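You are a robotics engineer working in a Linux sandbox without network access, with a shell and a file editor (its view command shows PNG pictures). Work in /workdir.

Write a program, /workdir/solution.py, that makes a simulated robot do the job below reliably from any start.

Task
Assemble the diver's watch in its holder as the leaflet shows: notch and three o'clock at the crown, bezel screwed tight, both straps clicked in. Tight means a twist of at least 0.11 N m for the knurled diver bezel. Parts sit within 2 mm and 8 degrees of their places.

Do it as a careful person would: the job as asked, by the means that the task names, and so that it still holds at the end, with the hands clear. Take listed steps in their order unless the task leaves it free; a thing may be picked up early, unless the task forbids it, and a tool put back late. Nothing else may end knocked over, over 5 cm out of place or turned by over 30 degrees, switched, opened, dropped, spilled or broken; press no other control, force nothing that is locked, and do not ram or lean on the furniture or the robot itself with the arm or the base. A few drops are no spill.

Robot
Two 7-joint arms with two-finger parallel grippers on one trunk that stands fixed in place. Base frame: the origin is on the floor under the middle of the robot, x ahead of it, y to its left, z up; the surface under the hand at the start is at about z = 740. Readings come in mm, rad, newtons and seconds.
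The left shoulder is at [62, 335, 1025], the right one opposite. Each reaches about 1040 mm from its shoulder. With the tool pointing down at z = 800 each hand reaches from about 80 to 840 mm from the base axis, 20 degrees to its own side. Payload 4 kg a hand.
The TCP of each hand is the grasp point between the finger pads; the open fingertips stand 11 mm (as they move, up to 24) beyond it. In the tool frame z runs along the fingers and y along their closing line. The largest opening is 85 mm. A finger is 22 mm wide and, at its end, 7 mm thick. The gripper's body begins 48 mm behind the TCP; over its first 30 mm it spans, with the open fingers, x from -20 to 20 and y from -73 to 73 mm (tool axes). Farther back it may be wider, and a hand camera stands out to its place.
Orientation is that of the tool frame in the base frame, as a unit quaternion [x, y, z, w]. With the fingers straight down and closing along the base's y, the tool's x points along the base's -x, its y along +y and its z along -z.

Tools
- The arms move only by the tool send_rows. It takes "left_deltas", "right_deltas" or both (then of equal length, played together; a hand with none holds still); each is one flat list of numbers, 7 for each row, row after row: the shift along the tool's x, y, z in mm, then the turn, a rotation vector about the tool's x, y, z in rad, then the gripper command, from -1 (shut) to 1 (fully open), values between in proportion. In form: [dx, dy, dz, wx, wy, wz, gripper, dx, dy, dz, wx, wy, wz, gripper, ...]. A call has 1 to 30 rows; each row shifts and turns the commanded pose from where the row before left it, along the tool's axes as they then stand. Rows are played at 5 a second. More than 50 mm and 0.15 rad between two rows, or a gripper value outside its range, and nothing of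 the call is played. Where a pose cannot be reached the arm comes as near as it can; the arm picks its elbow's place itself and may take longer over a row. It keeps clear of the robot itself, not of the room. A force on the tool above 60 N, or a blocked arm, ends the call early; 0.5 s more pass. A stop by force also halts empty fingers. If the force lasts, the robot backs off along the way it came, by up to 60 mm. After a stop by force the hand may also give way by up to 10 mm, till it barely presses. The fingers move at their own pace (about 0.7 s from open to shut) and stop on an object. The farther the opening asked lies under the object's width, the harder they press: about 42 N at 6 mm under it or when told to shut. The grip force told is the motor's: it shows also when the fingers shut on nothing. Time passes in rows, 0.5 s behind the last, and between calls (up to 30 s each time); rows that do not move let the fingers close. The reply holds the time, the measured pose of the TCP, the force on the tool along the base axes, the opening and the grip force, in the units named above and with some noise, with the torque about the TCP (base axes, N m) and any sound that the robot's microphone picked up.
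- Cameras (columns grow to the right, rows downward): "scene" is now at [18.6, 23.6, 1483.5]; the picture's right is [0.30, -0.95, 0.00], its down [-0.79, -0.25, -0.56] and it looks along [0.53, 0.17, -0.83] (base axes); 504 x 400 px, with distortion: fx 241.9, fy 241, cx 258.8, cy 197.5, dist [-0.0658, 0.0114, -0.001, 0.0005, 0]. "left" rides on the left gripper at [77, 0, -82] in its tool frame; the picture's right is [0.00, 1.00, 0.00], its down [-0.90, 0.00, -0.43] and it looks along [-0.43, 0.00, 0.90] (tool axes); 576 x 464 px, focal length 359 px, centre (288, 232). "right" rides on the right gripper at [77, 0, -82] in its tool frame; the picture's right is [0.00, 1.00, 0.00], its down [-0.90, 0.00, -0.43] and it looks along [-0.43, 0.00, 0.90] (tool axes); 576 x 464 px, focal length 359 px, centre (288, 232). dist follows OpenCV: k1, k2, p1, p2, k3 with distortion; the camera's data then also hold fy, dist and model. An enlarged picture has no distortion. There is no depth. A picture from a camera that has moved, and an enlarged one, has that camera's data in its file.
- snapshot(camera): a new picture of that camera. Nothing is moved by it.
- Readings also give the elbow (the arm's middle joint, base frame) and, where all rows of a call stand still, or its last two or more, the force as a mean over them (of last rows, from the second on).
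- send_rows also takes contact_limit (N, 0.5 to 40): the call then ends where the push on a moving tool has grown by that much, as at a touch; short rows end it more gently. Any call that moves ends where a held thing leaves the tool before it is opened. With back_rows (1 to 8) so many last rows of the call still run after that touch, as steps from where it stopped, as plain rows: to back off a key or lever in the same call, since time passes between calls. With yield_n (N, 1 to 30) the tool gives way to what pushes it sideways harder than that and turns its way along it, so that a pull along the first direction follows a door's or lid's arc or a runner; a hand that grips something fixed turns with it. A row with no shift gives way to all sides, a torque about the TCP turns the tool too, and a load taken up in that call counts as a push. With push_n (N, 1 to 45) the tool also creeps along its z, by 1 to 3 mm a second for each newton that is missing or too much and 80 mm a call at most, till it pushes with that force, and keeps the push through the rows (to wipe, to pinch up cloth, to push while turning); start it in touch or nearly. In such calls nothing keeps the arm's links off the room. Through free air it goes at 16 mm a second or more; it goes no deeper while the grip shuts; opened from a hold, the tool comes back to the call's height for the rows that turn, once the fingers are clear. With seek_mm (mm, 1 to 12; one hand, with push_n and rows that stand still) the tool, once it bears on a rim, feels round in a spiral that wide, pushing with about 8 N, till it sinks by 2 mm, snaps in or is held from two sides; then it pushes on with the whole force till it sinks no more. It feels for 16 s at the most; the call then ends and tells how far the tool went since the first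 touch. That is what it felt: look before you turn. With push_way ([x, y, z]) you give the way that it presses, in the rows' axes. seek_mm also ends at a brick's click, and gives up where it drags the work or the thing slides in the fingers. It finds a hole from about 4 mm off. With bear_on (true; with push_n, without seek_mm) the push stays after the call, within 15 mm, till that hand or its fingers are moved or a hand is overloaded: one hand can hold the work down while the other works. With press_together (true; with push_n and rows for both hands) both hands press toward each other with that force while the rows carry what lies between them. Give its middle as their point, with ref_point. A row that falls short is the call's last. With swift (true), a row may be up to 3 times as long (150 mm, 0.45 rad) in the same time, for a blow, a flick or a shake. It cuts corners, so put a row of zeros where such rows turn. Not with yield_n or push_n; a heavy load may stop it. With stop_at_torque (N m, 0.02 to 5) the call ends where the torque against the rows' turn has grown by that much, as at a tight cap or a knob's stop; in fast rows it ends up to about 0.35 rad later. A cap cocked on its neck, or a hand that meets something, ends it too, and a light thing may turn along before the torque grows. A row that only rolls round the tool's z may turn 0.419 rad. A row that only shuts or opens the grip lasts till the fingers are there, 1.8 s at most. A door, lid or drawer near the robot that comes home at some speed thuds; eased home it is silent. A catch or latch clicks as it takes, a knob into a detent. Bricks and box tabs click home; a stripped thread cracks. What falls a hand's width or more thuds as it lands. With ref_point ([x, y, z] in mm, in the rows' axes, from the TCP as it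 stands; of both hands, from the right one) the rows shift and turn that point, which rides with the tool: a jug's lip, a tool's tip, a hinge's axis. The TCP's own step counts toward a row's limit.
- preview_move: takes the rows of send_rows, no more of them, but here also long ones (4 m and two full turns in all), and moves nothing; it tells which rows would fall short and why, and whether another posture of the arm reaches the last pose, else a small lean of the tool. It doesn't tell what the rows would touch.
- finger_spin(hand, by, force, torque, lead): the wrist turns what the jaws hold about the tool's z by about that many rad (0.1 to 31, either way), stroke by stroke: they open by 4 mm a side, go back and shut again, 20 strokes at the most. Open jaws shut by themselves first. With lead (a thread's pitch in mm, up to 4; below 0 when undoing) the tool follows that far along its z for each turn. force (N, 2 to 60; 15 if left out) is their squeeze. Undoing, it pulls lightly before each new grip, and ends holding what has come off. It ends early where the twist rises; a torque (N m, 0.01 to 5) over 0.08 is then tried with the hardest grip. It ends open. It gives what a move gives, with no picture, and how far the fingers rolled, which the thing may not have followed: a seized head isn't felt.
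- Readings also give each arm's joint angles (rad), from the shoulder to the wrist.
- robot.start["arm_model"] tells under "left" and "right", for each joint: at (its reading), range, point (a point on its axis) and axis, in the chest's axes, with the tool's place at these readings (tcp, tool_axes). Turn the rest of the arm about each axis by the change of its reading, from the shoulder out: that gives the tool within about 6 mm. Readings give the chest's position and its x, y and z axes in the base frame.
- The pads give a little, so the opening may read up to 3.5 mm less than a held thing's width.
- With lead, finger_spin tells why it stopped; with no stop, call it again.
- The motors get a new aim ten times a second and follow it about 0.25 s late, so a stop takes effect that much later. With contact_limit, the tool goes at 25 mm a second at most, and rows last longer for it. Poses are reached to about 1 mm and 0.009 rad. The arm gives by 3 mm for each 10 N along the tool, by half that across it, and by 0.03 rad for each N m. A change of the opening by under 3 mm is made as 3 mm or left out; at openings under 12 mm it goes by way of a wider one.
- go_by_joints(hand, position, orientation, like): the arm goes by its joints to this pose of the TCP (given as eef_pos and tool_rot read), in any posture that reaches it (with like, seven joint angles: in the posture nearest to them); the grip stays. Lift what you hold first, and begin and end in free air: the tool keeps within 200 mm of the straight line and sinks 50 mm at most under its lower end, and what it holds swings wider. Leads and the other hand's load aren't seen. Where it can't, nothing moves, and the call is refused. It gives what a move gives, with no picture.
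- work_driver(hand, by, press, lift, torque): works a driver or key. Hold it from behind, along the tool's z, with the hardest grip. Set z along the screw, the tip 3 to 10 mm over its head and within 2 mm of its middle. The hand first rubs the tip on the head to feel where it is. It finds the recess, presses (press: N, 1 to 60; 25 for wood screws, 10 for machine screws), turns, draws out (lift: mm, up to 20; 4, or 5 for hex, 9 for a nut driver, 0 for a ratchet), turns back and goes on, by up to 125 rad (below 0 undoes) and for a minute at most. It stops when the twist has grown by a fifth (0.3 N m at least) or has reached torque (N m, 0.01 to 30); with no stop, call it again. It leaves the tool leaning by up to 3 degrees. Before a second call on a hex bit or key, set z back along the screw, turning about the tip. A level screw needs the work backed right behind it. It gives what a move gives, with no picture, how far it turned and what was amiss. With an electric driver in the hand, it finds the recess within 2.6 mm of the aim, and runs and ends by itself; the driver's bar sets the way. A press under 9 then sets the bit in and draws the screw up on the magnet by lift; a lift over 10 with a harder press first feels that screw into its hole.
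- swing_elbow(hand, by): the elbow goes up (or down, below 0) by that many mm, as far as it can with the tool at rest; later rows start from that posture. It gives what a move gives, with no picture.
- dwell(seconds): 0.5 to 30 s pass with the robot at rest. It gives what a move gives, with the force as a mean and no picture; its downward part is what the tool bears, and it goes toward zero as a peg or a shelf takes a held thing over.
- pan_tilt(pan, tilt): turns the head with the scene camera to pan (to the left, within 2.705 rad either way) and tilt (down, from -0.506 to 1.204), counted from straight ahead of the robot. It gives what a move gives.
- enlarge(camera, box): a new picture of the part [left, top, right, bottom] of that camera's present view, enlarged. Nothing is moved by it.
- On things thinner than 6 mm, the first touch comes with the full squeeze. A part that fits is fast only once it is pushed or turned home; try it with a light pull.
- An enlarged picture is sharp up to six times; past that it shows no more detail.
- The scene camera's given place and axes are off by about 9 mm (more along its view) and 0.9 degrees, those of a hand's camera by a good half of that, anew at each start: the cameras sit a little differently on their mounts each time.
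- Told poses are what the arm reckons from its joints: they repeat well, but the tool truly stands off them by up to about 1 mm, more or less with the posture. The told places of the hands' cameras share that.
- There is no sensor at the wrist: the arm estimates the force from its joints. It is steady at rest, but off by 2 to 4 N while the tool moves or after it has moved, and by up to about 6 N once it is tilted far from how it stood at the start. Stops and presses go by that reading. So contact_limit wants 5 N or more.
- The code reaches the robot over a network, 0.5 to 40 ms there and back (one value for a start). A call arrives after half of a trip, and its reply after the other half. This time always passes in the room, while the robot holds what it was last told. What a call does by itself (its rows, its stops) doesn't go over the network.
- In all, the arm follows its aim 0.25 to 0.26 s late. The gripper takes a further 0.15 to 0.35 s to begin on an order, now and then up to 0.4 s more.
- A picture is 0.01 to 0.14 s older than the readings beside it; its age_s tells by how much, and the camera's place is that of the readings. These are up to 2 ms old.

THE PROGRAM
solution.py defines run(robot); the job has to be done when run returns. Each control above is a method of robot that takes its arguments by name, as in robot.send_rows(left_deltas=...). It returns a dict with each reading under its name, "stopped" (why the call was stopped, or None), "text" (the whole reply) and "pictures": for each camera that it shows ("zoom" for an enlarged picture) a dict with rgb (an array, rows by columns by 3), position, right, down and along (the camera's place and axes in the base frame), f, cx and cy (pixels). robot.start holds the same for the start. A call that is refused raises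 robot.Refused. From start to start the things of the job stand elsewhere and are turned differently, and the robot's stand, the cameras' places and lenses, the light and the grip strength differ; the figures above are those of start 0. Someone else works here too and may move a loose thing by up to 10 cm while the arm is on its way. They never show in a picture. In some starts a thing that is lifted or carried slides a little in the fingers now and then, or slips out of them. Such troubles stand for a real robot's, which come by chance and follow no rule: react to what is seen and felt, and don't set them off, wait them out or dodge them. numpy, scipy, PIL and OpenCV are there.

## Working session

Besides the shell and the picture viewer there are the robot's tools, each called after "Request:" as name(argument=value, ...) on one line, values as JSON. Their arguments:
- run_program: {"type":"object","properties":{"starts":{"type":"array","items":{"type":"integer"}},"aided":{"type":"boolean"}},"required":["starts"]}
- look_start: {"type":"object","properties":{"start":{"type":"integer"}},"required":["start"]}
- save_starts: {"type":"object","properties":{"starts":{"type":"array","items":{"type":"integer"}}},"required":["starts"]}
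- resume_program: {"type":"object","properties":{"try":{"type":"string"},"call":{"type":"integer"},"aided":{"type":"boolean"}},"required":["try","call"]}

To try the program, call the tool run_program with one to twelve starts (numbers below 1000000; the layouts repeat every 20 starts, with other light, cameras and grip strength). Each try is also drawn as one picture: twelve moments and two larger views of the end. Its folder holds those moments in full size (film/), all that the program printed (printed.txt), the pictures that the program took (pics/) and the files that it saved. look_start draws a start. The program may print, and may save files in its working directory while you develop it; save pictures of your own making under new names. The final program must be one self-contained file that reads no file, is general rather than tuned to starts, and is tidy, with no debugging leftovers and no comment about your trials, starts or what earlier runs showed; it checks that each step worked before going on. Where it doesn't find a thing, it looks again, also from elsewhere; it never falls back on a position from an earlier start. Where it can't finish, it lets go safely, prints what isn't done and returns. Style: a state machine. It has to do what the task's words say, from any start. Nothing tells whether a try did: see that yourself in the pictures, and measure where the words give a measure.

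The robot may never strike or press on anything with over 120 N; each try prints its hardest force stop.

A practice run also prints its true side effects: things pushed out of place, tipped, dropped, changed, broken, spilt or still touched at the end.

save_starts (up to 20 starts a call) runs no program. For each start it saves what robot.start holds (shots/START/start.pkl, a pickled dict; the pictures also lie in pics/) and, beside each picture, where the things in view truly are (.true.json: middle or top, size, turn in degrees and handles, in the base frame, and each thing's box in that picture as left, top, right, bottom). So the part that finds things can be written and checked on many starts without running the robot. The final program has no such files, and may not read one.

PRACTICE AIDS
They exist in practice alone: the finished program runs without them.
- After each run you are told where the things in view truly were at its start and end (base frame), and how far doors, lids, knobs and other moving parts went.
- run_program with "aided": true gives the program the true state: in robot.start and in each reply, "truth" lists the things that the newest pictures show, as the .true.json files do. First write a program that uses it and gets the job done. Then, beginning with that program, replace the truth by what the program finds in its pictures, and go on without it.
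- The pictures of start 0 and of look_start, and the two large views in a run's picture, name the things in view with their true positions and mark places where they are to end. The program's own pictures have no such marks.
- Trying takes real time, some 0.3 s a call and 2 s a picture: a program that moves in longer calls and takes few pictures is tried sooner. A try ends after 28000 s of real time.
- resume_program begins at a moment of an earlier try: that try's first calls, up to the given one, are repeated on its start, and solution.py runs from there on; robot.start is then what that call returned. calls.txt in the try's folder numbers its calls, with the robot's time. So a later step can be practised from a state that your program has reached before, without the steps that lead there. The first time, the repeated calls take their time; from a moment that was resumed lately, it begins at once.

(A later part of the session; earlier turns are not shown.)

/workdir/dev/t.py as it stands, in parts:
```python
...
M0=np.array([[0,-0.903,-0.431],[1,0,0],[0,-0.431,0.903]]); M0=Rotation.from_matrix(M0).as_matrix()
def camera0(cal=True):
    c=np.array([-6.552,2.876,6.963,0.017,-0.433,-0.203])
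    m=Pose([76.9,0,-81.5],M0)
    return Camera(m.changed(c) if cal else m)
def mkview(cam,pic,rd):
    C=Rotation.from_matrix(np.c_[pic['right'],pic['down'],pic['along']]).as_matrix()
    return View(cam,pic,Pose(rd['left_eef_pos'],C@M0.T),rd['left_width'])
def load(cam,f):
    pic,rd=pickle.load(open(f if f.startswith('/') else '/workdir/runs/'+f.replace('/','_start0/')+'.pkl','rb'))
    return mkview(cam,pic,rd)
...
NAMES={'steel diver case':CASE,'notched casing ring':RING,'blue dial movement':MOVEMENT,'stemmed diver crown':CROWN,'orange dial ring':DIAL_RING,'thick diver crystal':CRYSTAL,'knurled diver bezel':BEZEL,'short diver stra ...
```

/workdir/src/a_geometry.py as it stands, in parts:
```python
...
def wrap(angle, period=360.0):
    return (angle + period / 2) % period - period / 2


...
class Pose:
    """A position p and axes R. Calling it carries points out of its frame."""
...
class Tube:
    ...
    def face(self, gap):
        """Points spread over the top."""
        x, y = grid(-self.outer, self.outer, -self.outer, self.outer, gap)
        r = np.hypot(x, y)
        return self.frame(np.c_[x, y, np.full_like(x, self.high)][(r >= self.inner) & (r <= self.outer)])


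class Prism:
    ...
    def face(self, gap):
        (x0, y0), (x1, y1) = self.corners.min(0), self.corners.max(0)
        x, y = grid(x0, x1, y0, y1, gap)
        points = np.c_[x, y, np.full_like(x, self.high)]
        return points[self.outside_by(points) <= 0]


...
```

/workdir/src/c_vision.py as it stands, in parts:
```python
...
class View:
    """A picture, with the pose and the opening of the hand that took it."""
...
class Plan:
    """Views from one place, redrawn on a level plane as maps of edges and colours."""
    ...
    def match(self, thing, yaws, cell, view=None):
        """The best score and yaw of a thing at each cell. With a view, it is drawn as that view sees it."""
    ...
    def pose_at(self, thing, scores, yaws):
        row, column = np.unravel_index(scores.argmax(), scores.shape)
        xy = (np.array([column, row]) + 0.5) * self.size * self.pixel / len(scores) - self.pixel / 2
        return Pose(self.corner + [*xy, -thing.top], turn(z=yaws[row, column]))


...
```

View /tmp/m.png

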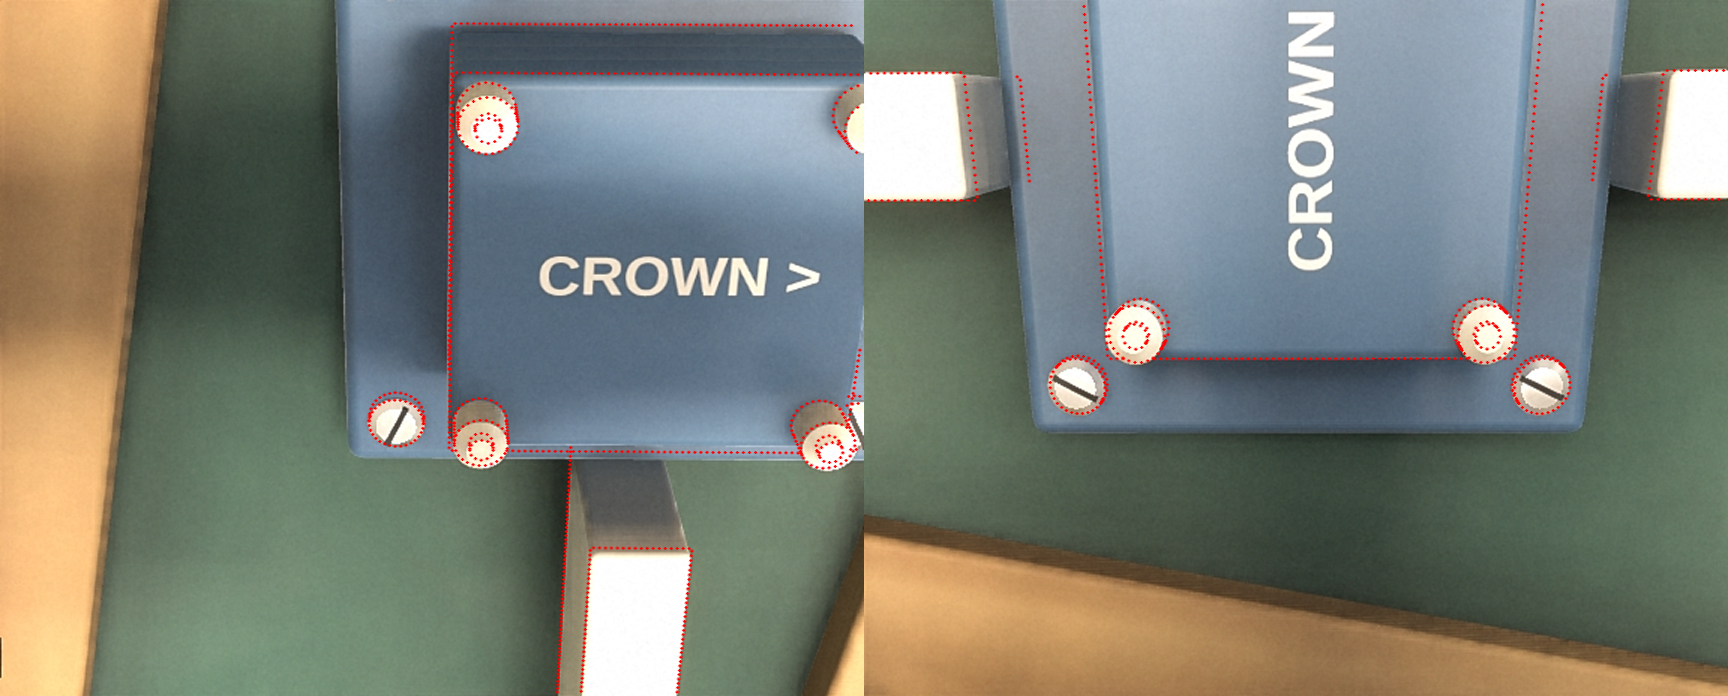

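```bash
cd /workdir; cat > /tmp/a.py <<'EOF'
exec(open('/workdir/dev/t.py').read())
from scipy.ndimage import maximum_filter
for f in sorted(glob.glob('/workdir/runs/*/survey.pkl')):
    pics,rd,truth=pickle.load(open(f,'rb')); cam=camera0(False)
    vs=[mkview(cam,p,rd) for p in pics[1:7]]
    t=time.time(); pl=Plan(vs,[520,180,763],360,0.45); print(f,time.time()-t)
    T={NAMES[t['name']]:t for t in rd['truth'] if t['name'] in NAMES}
    for th in [HOLDER,*NAMES.values()]:
        t=time.time(); cell=max(0.8,th.reach/28); n=1 if th.round else 48 if th is CROWN else 90
        sc,yw=pl.match(th,np.arange(n)*360/n,cell)
        if th is HOLDER:
            H=pl.pose_at(th,sc,yw); P=H(np.vstack([r.face(4) for r in RAILS])); u=np.rint((P-pl.corner)[:,:2]/pl.pixel).astype(int)
            w=np.median(pl.image[u[:,1],u[:,0]],axis=0); print(' rails',w); cam.white=np.float32(w/w.mean()); pl=Plan(vs,[520,180,763],360,0.45)
        out=[]
        for k in range(3):
            p=pl.pose_at(th,sc,yw); near=min(T,key=lambda q:np.hypot(*(p.p-T[q]['centre'])[:2])); d=np.hypot(*(p.p-T[near]['centre'])[:2])
            out.append('%.3f %s %.0f %s'%(sc.max(),p.p[:2].round(),wrap(p.yaw),near.name+' %.0f'%d if d<40 else '-'))
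            r,c=np.unravel_index(sc.argmax(),sc.shape); cv2.circle(sc,(int(c),int(r)),int(15/cell),-1,-1)
        print('  %-12s'%th.name,' | '.join(out),'%.1fs'%(time.time()-t))
    if 'start6' in f:
        im=np.hstack([np.dstack([pl.maps['blue'],pl.maps['pale'],pl.maps['orange']])*255,np.dstack([np.linalg.norm(pl.maps['edge'],axis=2)*255]*3)]) 
        im=np.hstack([np.rot90(x[::-1][:, 300:1300]) for x in np.split(im,2,axis=1)])
        cv2.imwrite('/tmp/m.png',cv2.resize(im,None,fx=.55,fy=.55,interpolation=cv2.INTER_AREA))
EOF
python3 /tmp/a.py
```

```text
Traceback (most recent call last):
  File "/tmp/a.py", line 5, in <module>
    vs=[mkview(cam,p,rd) for p in pics[1:7]]
        ~~~~~~^^^^^^^^^^
  File "<string>", line 11, in mkview
KeyError: 'left_eef_pos'
```

View /tmp/m.png

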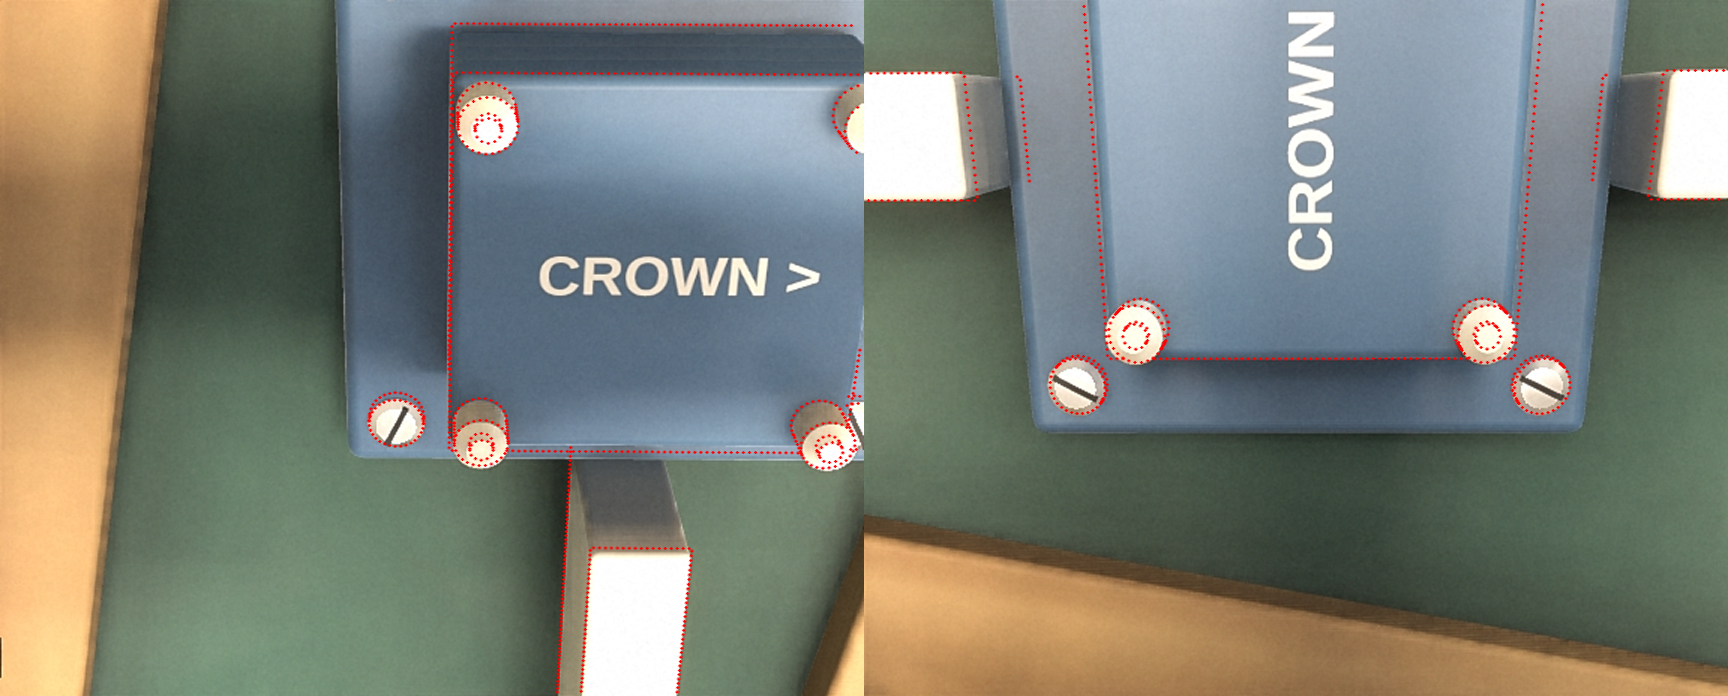

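```bash
cd /workdir; python3 - <<'EOF'
s=open('dev/t.py').read()
s=s.replace("return View(cam,pic,Pose(rd['left_eef_pos'],C@M0.T),rd['left_width'])","return View(cam,pic,Pose(rd.get('left_eef_pos',pic['position']-C@M0.T@[76.9,0,-81.5]),C@M0.T),rd.get('left_width',85))")
open('dev/t.py','w').write(s)
EOF
python3 /tmp/a.py
```

```text
/workdir/runs/026_start1/survey.pkl 0.8358826637268066
 rails [216.12 198.11 172.27]
  holder       0.125 [570. 155.] -88 - | 0.058 [553. 155.] -88 - | 0.052 [414. 151.] 92 - 2.1s
  case         0.514 [662. 269.] -84 case 1 | 0.199 [616. 338.] -108 casing ring 3 | 0.174 [647. 267.] 84 case 15 4.0s
  casing ring  0.785 [617. 339.] 0 casing ring 2 | 0.141 [661. 273.] 0 case 5 | 0.092 [620. -58.] 0 bezel 5 0.1s
  movement     0.399 [568. 261.] 0 movement 1 | 0.155 [525. -67.] 0 - | 0.133 [452.   1.] 0 short strap 30 0.1s
  crown        0.331 [620.  15.] -90 crown 2 | 0.254 [612. 330.] -120 casing ring 12 | 0.206 [606. 316.] 68 casing ring 27 3.6s
  dial ring    0.737 [506. 329.] 0 dial ring 3 | 0.060 [614. 336.] 0 casing ring 6 | 0.050 [568. 261.] 0 movement 1 0.1s
  crystal      0.843 [568. 261.] 0 movement 1 | 0.821 [506. 329.] 0 dial ring 3 | 0.797 [617. 339.] 0 casing ring 2 0.1s
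  bezel        0.737 [626. -64.] 0 bezel 4 | 0.053 [662. 268.] 0 case 0 | 0.050 [568. 155.] 0 - 0.1s
  short strap  0.410 [481.   2.] -84 short strap 1 | 0.336 [467.  -0.] 96 short strap 16 | 0.278 [496. -71.] 96 long strap 12 2.0s
  long strap   0.450 [484. -71.] -88 long strap 2 | 0.262 [467. -71.] -88 long strap 17 | 0.256 [498. -69.] 96 long strap 14 1.7s
/workdir/runs/026_start13/survey.pkl 0.6451761722564697
 rails [223.64 201.1  164.73]
  holder       0.120 [519. 211.] -88 - | 0.056 [360. 207.] 92 - | 0.051 [718.  40.] -180 - 2.1s
  case         0.527 [615. 312.] -104 case 7 | 0.190 [596. 392.] 56 casing ring 6 | 0.122 [600. 311.] 88 case 16 4.0s
  casing ring  0.772 [597. 394.] 0 casing ring 7 | 0.141 [612. 308.] 0 case 4 | 0.080 [578. -37.] 0 bezel 9 0.1s
  movement     0.393 [524. 336.] 0 movement 6 | 0.134 [488.  -6.] 0 long strap 37 | 0.121 [450.  83.] 0 short strap 30 0.1s
  crown        0.302 [608.  32.] -112 crown 4 | 0.228 [589. 387.] -143 casing ring 9 | 0.208 [734. 439.] -180 - 3.6s
  dial ring    0.732 [490. 421.] 0 dial ring 6 | 0.059 [596. 390.] 0 casing ring 4 | 0.052 [613. 311.] 0 case 6 0.1s
  crystal      0.824 [524. 336.] 0 movement 6 | 0.785 [597. 394.] 0 casing ring 7 | 0.780 [490. 421.] 0 dial ring 6 0.1s
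  bezel        0.771 [584. -42.] 0 bezel 4 | 0.053 [614. 312.] 0 case 8 | 0.053 [519. 210.] 0 - 0.1s
  short strap  0.461 [476.  74.] -108 short strap 5 | 0.329 [462.  79.] 72 short strap 18 | 0.300 [463.   2.] 72 long strap 12 2.0s
  long strap   0.477 [451.   7.] -108 long strap 5 | 0.293 [436.  11.] -108 long strap 18 | 0.265 [465.   1.] 68 long strap 14 1.7s
/workdir/runs/026_start6/survey.pkl 0.6340653896331787
 rails [246.61 225.21 191.75]
  holder       0.098 [515. 153.] -92 - | 0.054 [354. 151.] 92 - | 0.046 [500. 155.] -88 - 2.0s
  case         0.611 [544. 250.] -88 case 9 | 0.172 [712. 155.] -168 - | 0.153 [503. 320.] 68 casing ring 9 3.7s
  casing ring  0.803 [504. 320.] 0 casing ring 9 | 0.122 [544. 255.] 0 case 8 | 0.093 [453. 246.] 0 movement 7 0.1s
  movement     0.338 [453. 245.] 0 movement 7 | 0.160 [484. -31.] 0 long strap 35 | 0.127 [405.  16.] 0 short strap 29 0.1s
  crown        0.303 [556.  68.] -75 crown 7 | 0.222 [736. -17.] -173 - | 0.213 [498. 312.] -120 casing ring 18 3.6s
  dial ring    0.592 [396. 313.] 0 dial ring 8 | 0.060 [502. 317.] 0 casing ring 12 | 0.056 [577.   0.] 0 bezel 11 0.1s
  crystal      0.868 [504. 320.] 0 casing ring 9 | 0.803 [544. 250.] 0 case 9 | 0.777 [453. 245.] 0 movement 7 0.1s
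  bezel        0.771 [580.  -4.] 0 bezel 7 | 0.063 [544. 251.] 0 case 8 | 0.056 [513. 154.] 0 - 0.1s
  short strap  0.481 [429.  23.] -72 short strap 6 | 0.348 [460. -41.] 108 long strap 9 | 0.342 [414.  18.] 108 short strap 20 2.0s
  long strap   0.542 [449. -44.] -72 long strap 6 | 0.309 [434. -49.] -72 long strap 20 | 0.275 [465. -38.] 108 long strap 15 1.7s[ WARN:0@43.956] global loadsave.cpp:1063 imwrite_ Unsupported depth image for selected encoder is fallbacked to CV_8U.
```

```bash
cd /workdir; python3 - <<'EOF'
import json,glob,pickle,numpy as np
for s in range(20):
    T={}
    for f in glob.glob(f'shots/{s}/pics/*.true.json'):
        for t in json.load(open(f))['things']: T[t['name']]=t
    st=pickle.load(open(f'shots/{s}/start.pkl','rb'))
    d=lambda n:(round(np.hypot(T[n]['centre'][0]-62,T[n]['centre'][1]-335)) if n in T else None)
    pic=st['pictures']['left']
    from scipy.spatial.transform import Rotation as R
    Rt=R.from_quat(st['left_tool_rot']).as_matrix()
    print(s,'bezel',d('knurled diver bezel'),'crown',d('stemmed diver crown'),'case',d('steel diver case'),'long',d('long diver strap'),'near',d('thick diver crystal'),st['left_eef_pos'],st['left_tool_rot'],st.get("left joints allow a turn about the tool's z of"),np.round(Rt.T@(pic['position']-np.array(st['left_eef_pos'])),1),st['chest position'],st['right_eef_pos'])
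print(st.keys()); print(st['arm_model']['left'])
pic,rd=pickle.load(open('runs/007_start0/holz_270_0.pkl','rb')); print(rd['text'])
EOF
```

```text
0 bezel 636 crown 609 case 557 long 511 near None [556.8, 389.4, 1003.7] [0.0, 1.0, 0.0, 0.0] None [ 75.5   0.3 -81.4] [0.0, -0.0, 1024.8] [535.0, -92.5, 1023.2]
1 bezel 687 crown None case 604 long 584 near 426 [469.4, 415.9, 1022.5] [-0.001, 1.0, -0.001, 0.001] None [ 78.3   0.5 -81.7] [-0.2, -0.0, 1024.8] [477.2, -557.4, 1007.7]
2 bezel 625 crown 570 case 483 long 541 near None [502.8, 374.6, 1040.6] [-0.001, 1.0, 0.0, 0.0] None [ 77.9  -0.1 -81.5] [-0.1, -0.1, 1024.8] [457.0, -51.9, 987.3]
3 bezel 651 crown 624 case 559 long 527 near 375 [480.7, 402.1, 1017.8] [-0.001, 1.0, -0.001, 0.001] None [ 78.1  -0.7 -81.7] [-0.1, -0.0, 1024.9] [374.9, -27.8, 1042.6]
4 bezel 676 crown 621 case 603 long 593 near 425 [491.4, 414.5, 1070.7] [0.0, 1.0, 0.0, -0.001] None [ 77.1   1.  -81.1] [-0.0, -0.1, 1024.8] [459.0, -29.1, 986.9]
5 bezel 645 crown 604 case 565 long 536 near 386 [538.8, 405.8, 1029.0] [0.0, 1.0, 0.0, 0.0] None [ 76.5   1.2 -81.3] [0.0, -0.2, 1024.8] [454.7, -69.3, 1040.3]
6 bezel 625 crown 567 case 497 long 548 near 320 [505.4, 372.0, 1022.1] [0.0, 1.0, 0.0, 0.001] None [ 76.5  -1.  -81.6] [0.0, 0.0, 1024.8] [375.8, -16.6, 1060.7]
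7 bezel 624 crown 578 case 554 long 522 near 371 [363.4, 483.3, 1052.0] [-0.001, 1.0, 0.0, 0.0] None [ 75.9  -1.1 -81.8] [0.1, 0.2, 1024.8] [376.3, 3.9, 1066.8]
8 bezel 736 crown 724 case 605 long 599 near 424 [457.1, 292.9, 1066.4] [0.0, 1.0, -0.001, 0.0] None [ 77.8   0.7 -81.6] [-0.0, -0.1, 1024.9] [455.0, -69.1, 1032.0]
9 bezel 593 crown 543 case 449 long 498 near None [490.4, 411.2, 1095.4] [0.001, 1.0, 0.0, 0.001] None [ 78.4  -0.1 -81.6] [0.0, -0.1, 1024.9] [375.4, -20.6, 1052.8]
10 bezel 732 crown 688 case 619 long 627 near 437 [468.2, 416.7, 1040.1] [0.0, 1.0, 0.002, -0.001] None [ 76.9   1.3 -81.6] [-0.0, -0.0, 1024.7] [374.6, -37.1, 1051.4]
11 bezel 599 crown 556 case 477 long 494 near 299 [393.7, 373.6, 1010.1] [0.001, 1.0, 0.0, 0.0] None [ 76.8   1.  -81.5] [0.1, -0.1, 1025.0] [376.1, -9.1, 1035.7]
12 bezel 615 crown 595 case 489 long 484 near 311 [262.9, 269.6, 1067.6] [0.0, 1.0, 0.0, 0.0] None [ 76.5   1.1 -81.5] [-0.1, 0.1, 1024.8] [373.2, -46.4, 1032.6]
13 bezel 644 crown 627 case 554 long 512 near 377 [424.1, 459.9, 1073.6] [-0.001, 1.0, 0.0, 0.0] None [ 76.4  -1.5 -81.6] [-0.1, 0.1, 1024.8] [373.6, -44.8, 1032.6]
14 bezel 653 crown 638 case 460 long 519 near 285 [439.0, 320.8, 1048.4] [0.0, 1.0, 0.001, 0.0] None [ 77.4  -0.6 -81.6] [0.1, 0.0, 1024.5] [457.2, -50.7, 1014.3]
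15 bezel 704 crown 657 case 564 long 604 near 381 [438.7, 320.8, 1064.6] [0.0, 1.0, 0.0, 0.0] None [ 77.8   0.1 -81.6] [-0.2, 0.0, 1024.7] [537.0, -83.9, 991.1]
16 bezel 629 crown 585 case 513 long 524 near 333 [268.1, 374.0, 1052.0] [-0.002, 1.0, 0.001, 0.0] None [ 76.3  -1.3 -81.6] [-0.0, 0.1, 1024.7] [376.0, -9.2, 1062.4]
17 bezel 621 crown 568 case 537 long 530 near 367 [468.1, 416.7, 1024.2] [0.001, 1.0, 0.0, 0.001] None [ 76.1  -0.6 -81.7] [0.1, -0.0, 1024.8] [454.0, -74.3, 1068.4]
18 bezel 597 crown 578 case 567 long 467 near 388 [450.4, 430.0, 1061.8] [0.001, 1.0, 0.0, -0.001] None [ 77.9   0.7 -81.6] [0.1, -0.1, 1024.8] [376.3, 16.0, 1052.5]
19 bezel 552 crown 491 case 475 long 484 near 292 [435.7, 451.0, 1065.2] [0.0, 1.0, 0.0, 0.0] None [ 78.1  -0.1 -81.4] [-0.1, -0.0, 1024.7] [375.4, 23.4, 1055.5]
dict_keys(['stopped', 'text', 'time_s', 'left_eef_pos', 'left_tool_rot', 'left_wrist_force', 'left_moment', 'left_width', 'left_grip_force', 'left_joint angles', 'left_elbow', 'right_eef_pos', 'right_tool_rot', 'right_wrist_force', 'right_moment', 'right_width', 'right_grip_force', 'right_joint angles', 'right_elbow', 'chest position', 'chest axes', 'head pan, tilt', 'pictures', 'arm_model'])
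{'at': [0.16476, 0.22201, 0.60912, 1.57882, -0.12828, 1.3816, -2.68449], 'range': [[-3.05433, 3.05433], [-2.19911, 2.19911], [-3.05433, 3.05433], [0.03491, 2.53073], [-3.05433, 3.05433], [-2.04204, 2.04204], [-3.05433, 3.05433]], 'point': [[60.0, 330.0, -128.4], [60.9, 335.3, 0.0], [107.6, 334.0, 205.2], [155.9, 320.7, 409.6], [342.3, 405.3, 369.6], [435.7, 451.0, 349.6], [435.8, 450.9, 182.2]], 'axis': [[0.0, 0.0, -1.0], [0.164, 0.9865, 0.0], [0.2171, -0.0361, 0.9755], [-0.4161, 0.9006, 0.1259], [0.8813, 0.4335, -0.1883], [-0.4413, 0.8973, 0.0002], [-0.0002, 0.0002, -1.0]], 'slides': [False, False, False, False, False, False, False], 'tcp': [435.7, 450.9, 40.1], 'tool_axes': [[-1.0, -0.0001, 0.0002], [-0.0001, 1.0, 0.0002], [-0.0002, 0.0002, -1.0]]}
time_s: 172.8
left_eef_pos: [514.8, 171.9, 819.9]
left_tool_rot: [-0.706, 0.708, 0.004, -0.002]
left_wrist_force: [0.4, -0.3, 0.4]
left_moment: [-0.04, 0.09, -0.02]
left_width: 85.3
left_grip_force: 0.1
left_joint angles: [0.527, 0.686, 0.304, 1.695, -0.264, 0.81, 1.47]
left_elbow: [294.1, 200.0, 1349.2]
right_eef_pos: [399.1, -350.0, 1050.1]
right_tool_rot: [0.0, 1.0, 0.0, 0.001]
right_wrist_force: [-1.0, -0.5, 0.2]
right_moment: [0.0, -0.21, -0.06]
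right_width: 85.3
right_grip_force: 0.1
right_joint angles: [-0.824, 0.159, -0.878, 1.735, 0.127, 1.304, 3.061]
right_elbow: [95.9, -380.9, 1441.0]
left joints allow a turn about the tool's z of: [2.793, -5.236]
chest position: [0.0, -0.0, 1024.8]
chest axes: [[1.0, 0.0, 0.0], [0.0, 1.0, 0.0], [0.0, 0.0, 1.0]]
head pan, tilt: [0.307, 0.977]
```

```bash
cd /workdir; cat dev/e8.py | cut -c1-220; echo ------; cat dev/e9.py | cut -c1-220; grep -v '^      ' runs/017_start0/printed.txt | cut -c1-260 | tail -22
```

```text
def run(robot):
    a=Arm(robot); a.R=ori(-270); a.g=43.5/42.5-1; a.p=a.p-UP*4.2
    a.go(a.pose()[0]); a.width(54,3)
    c=np.array([H[0],H[1],H[2]+8.6+ext(46.5)])
    for i in range(12):
        a.go(c+UP*3,ori(-222)); a.land(c); a.width(43,3); a.show('grip %d'%i)
        o=a.path([(c-UP*.2,ori(-318))],turn=0.1,hold=2,stop_at_torque=0.2); a.show('turned')
        a.zoom(H+UP*12,60,'bezel_s%d'%i)
        if o['stopped']:
            p,R=a.pose(); psi=math.degrees(math.atan2(-R[0,1],R[1,1])); print('psi',psi)
            for k in range(1,14):
                a.go(c,ori(psi-k*1.5),hold=3); a.show('more %d'%k)
                if 'crack' in a.last['text']: break
            a.zoom(H+UP*12,60,'bezel_e')
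            break
        a.width(54,2)
    a.width(54,2)
    a.go(a.p+UP*30); a.zoom(H+UP*12,70,'bezel_5')
------
def run(robot):
    a=Arm(robot); a.g=43/42.5-1
    c=a.p.copy(); p,R=a.pose(); psi=math.degrees(math.atan2(-R[0,1],R[1,1]))
    def yaw(o): return [(t['name'][-6:],t['yaw']) for t in o['truth'] if 'diver' in t['name'] and 'strap' not in t['name'] or 'movem' in t['name']]
    for k in range(1,4):
        a.go(c,ori(psi+k*1.5),hold=3); a.show('back %d'%k)
    a.zoom(H+UP*12,60,'b')
    for j in range(2):
        a.width(54,2); a.go(c+UP*3,ori(-222)); a.land(c); a.width(30,4); a.show('regrip')
        for k in range(1,16):
            a.go(c,ori(-222-k*(2 if j==0 else 6)),hold=3); a.show('more %d'%k)
            if k%5==0: a.zoom(H+UP*12,60,'b')
    a.width(54,2)
    a.go(a.p+UP*30); a.zoom(H+UP*12,70,'bezel_5')
turned t 318.1 [521.2  155.05 794.3 ] err [-0.13  0.22  0.37] [ 1.87  0.72 -2.86] F [0.49, -0.86, 0.14] M [0.04, 0.09, -0.03] w 46.8 20.0 []
   land 6 [ 0.27 -0.08 -0.03]
grip 6 t 330.7 [521.7  154.65 794.2 ] err [ 0.37 -0.18  0.07] [ 1.87 -0.72 -5.33] F [-0.25, -0.47, 1.13] M [-0.01, -0.06, -0.03] w 46.8 21.8 []
turned t 335.0 [521.2  154.65 794.  ] err [-0.13 -0.18  0.07] [-0.43 -4.45 -2.86] F [-1.15, -1.02, 0.31] M [-0.05, -0.11, -0.1] w 46.8 22.2 []
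   land 10 [ 0.37  0.72 -0.03]
grip 7 t 352.0 [521.5  155.35 794.1 ] err [ 0.08  0.34 -0.02] [ 0.    0.   -5.33] F [-0.06, -0.07, -0.07] M [-0.1, -0.05, -0.02] w 46.3 20.3 []
STOP stopped in row 11 (left hand): the torque grew by the amount asked; the commanded pose is now the measured one
turned t 355.0 [521.3  155.45 794.1 ] err [0. 0. 0.] [0. 0. 0.] F [0.6, 0.1, 0.4] M [-0.07, 0.09, -0.04] w 46.3 19.6 ['stopped in row 11 (left hand): the torque grew by the amount asked; the commanded pose is now the measured one']
psi 79.28829361374531
more 1 t 356.3 [521.8  155.35 794.1 ] err [ 0.47  0.52 -0.03] [ 2.81 -0.3   7.75] F [0.08, 1.63, 0.54] M [0.05, 0.07, 0.0] w 46.3 20.0 []
more 2 t 357.6 [521.9  155.25 794.1 ] err [ 0.57  0.42 -0.03] [4.38 0.9  6.75] F [-0.16, 2.22, 0.71] M [0.02, 0.06, 0.06] w 46.3 20.4 []
more 3 t 358.9 [522.   155.35 794.1 ] err [ 0.67  0.52 -0.03] [0.   0.   7.31] F [0.18, 2.83, 0.89] M [-0.06, 0.14, 0.13] w 46.3 20.1 []
more 4 t 360.2 [522.   155.35 794.1 ] err [ 0.67  0.52 -0.03] [ 1.61  1.19 10.68] F [1.65, 0.95, 0.27] M [-0.06, 0.23, 0.15] w 46.3 19.8 []
more 5 t 361.6 [522.1  155.35 794.1 ] err [ 0.77  0.52 -0.03] [ 4.42  0.73 12.45] F [0.75, 2.28, 0.92] M [-0.03, 0.2, 0.15] w 46.3 20.1 []
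more 6 t 362.9 [522.1  155.45 794.  ] err [ 0.77  0.62 -0.13] [-2.79  0.48  5.83] F [0.18, 1.96, 0.55] M [0.01, 0.12, 0.15] w 46.3 19.1 []
more 7 t 364.2 [522.   155.35 794.1 ] err [ 0.67  0.52 -0.03] [ 2.78 -0.52  9.24] F [2.33, 1.78, 0.1] M [0.05, 0.06, 0.2] w 46.3 19.9 []
more 8 t 365.5 [522.   155.35 794.1 ] err [ 0.67  0.52 -0.03] [ 1.11 -1.67 12.14] F [0.46, 0.34, 0.03] M [-0.04, -0.09, 0.2] w 46.3 19.6 []
more 9 t 366.8 [522.   155.35 794.1 ] err [ 0.67  0.52 -0.03] [0.   0.   9.48] F [0.0, 0.04, 0.02] M [-0.1, -0.1, 0.17] w 46.3 19.2 []
more 10 t 368.1 [522.   155.45 794.  ] err [ 0.67  0.62 -0.13] [ 0.    0.   12.34] F [0.21, -0.07, 0.17] M [-0.08, -0.01, 0.16] w 46.3 19.5 []
more 11 t 369.4 [522.1  155.35 794.  ] err [ 0.77  0.52 -0.13] [0.   0.   9.68] F [0.65, 0.27, 0.25] M [-0.11, 0.06, 0.16] w 46.3 20.0 []
more 12 t 370.7 [521.9  155.35 794.1 ] err [ 0.57  0.52 -0.03] [ 1.02 -1.72 12.53] F [3.44, 0.63, -0.16] M [-0.1, 0.04, 0.17] w 46.3 19.8 []
more 13 t 372.0 [521.9  155.35 794.1 ] err [ 0.57  0.52 -0.03] [ 1.   -1.73 10.92] F [1.7, 1.92, -0.23] M [-0.03, 0.17, 0.17] w 46.3 19.8 []
```

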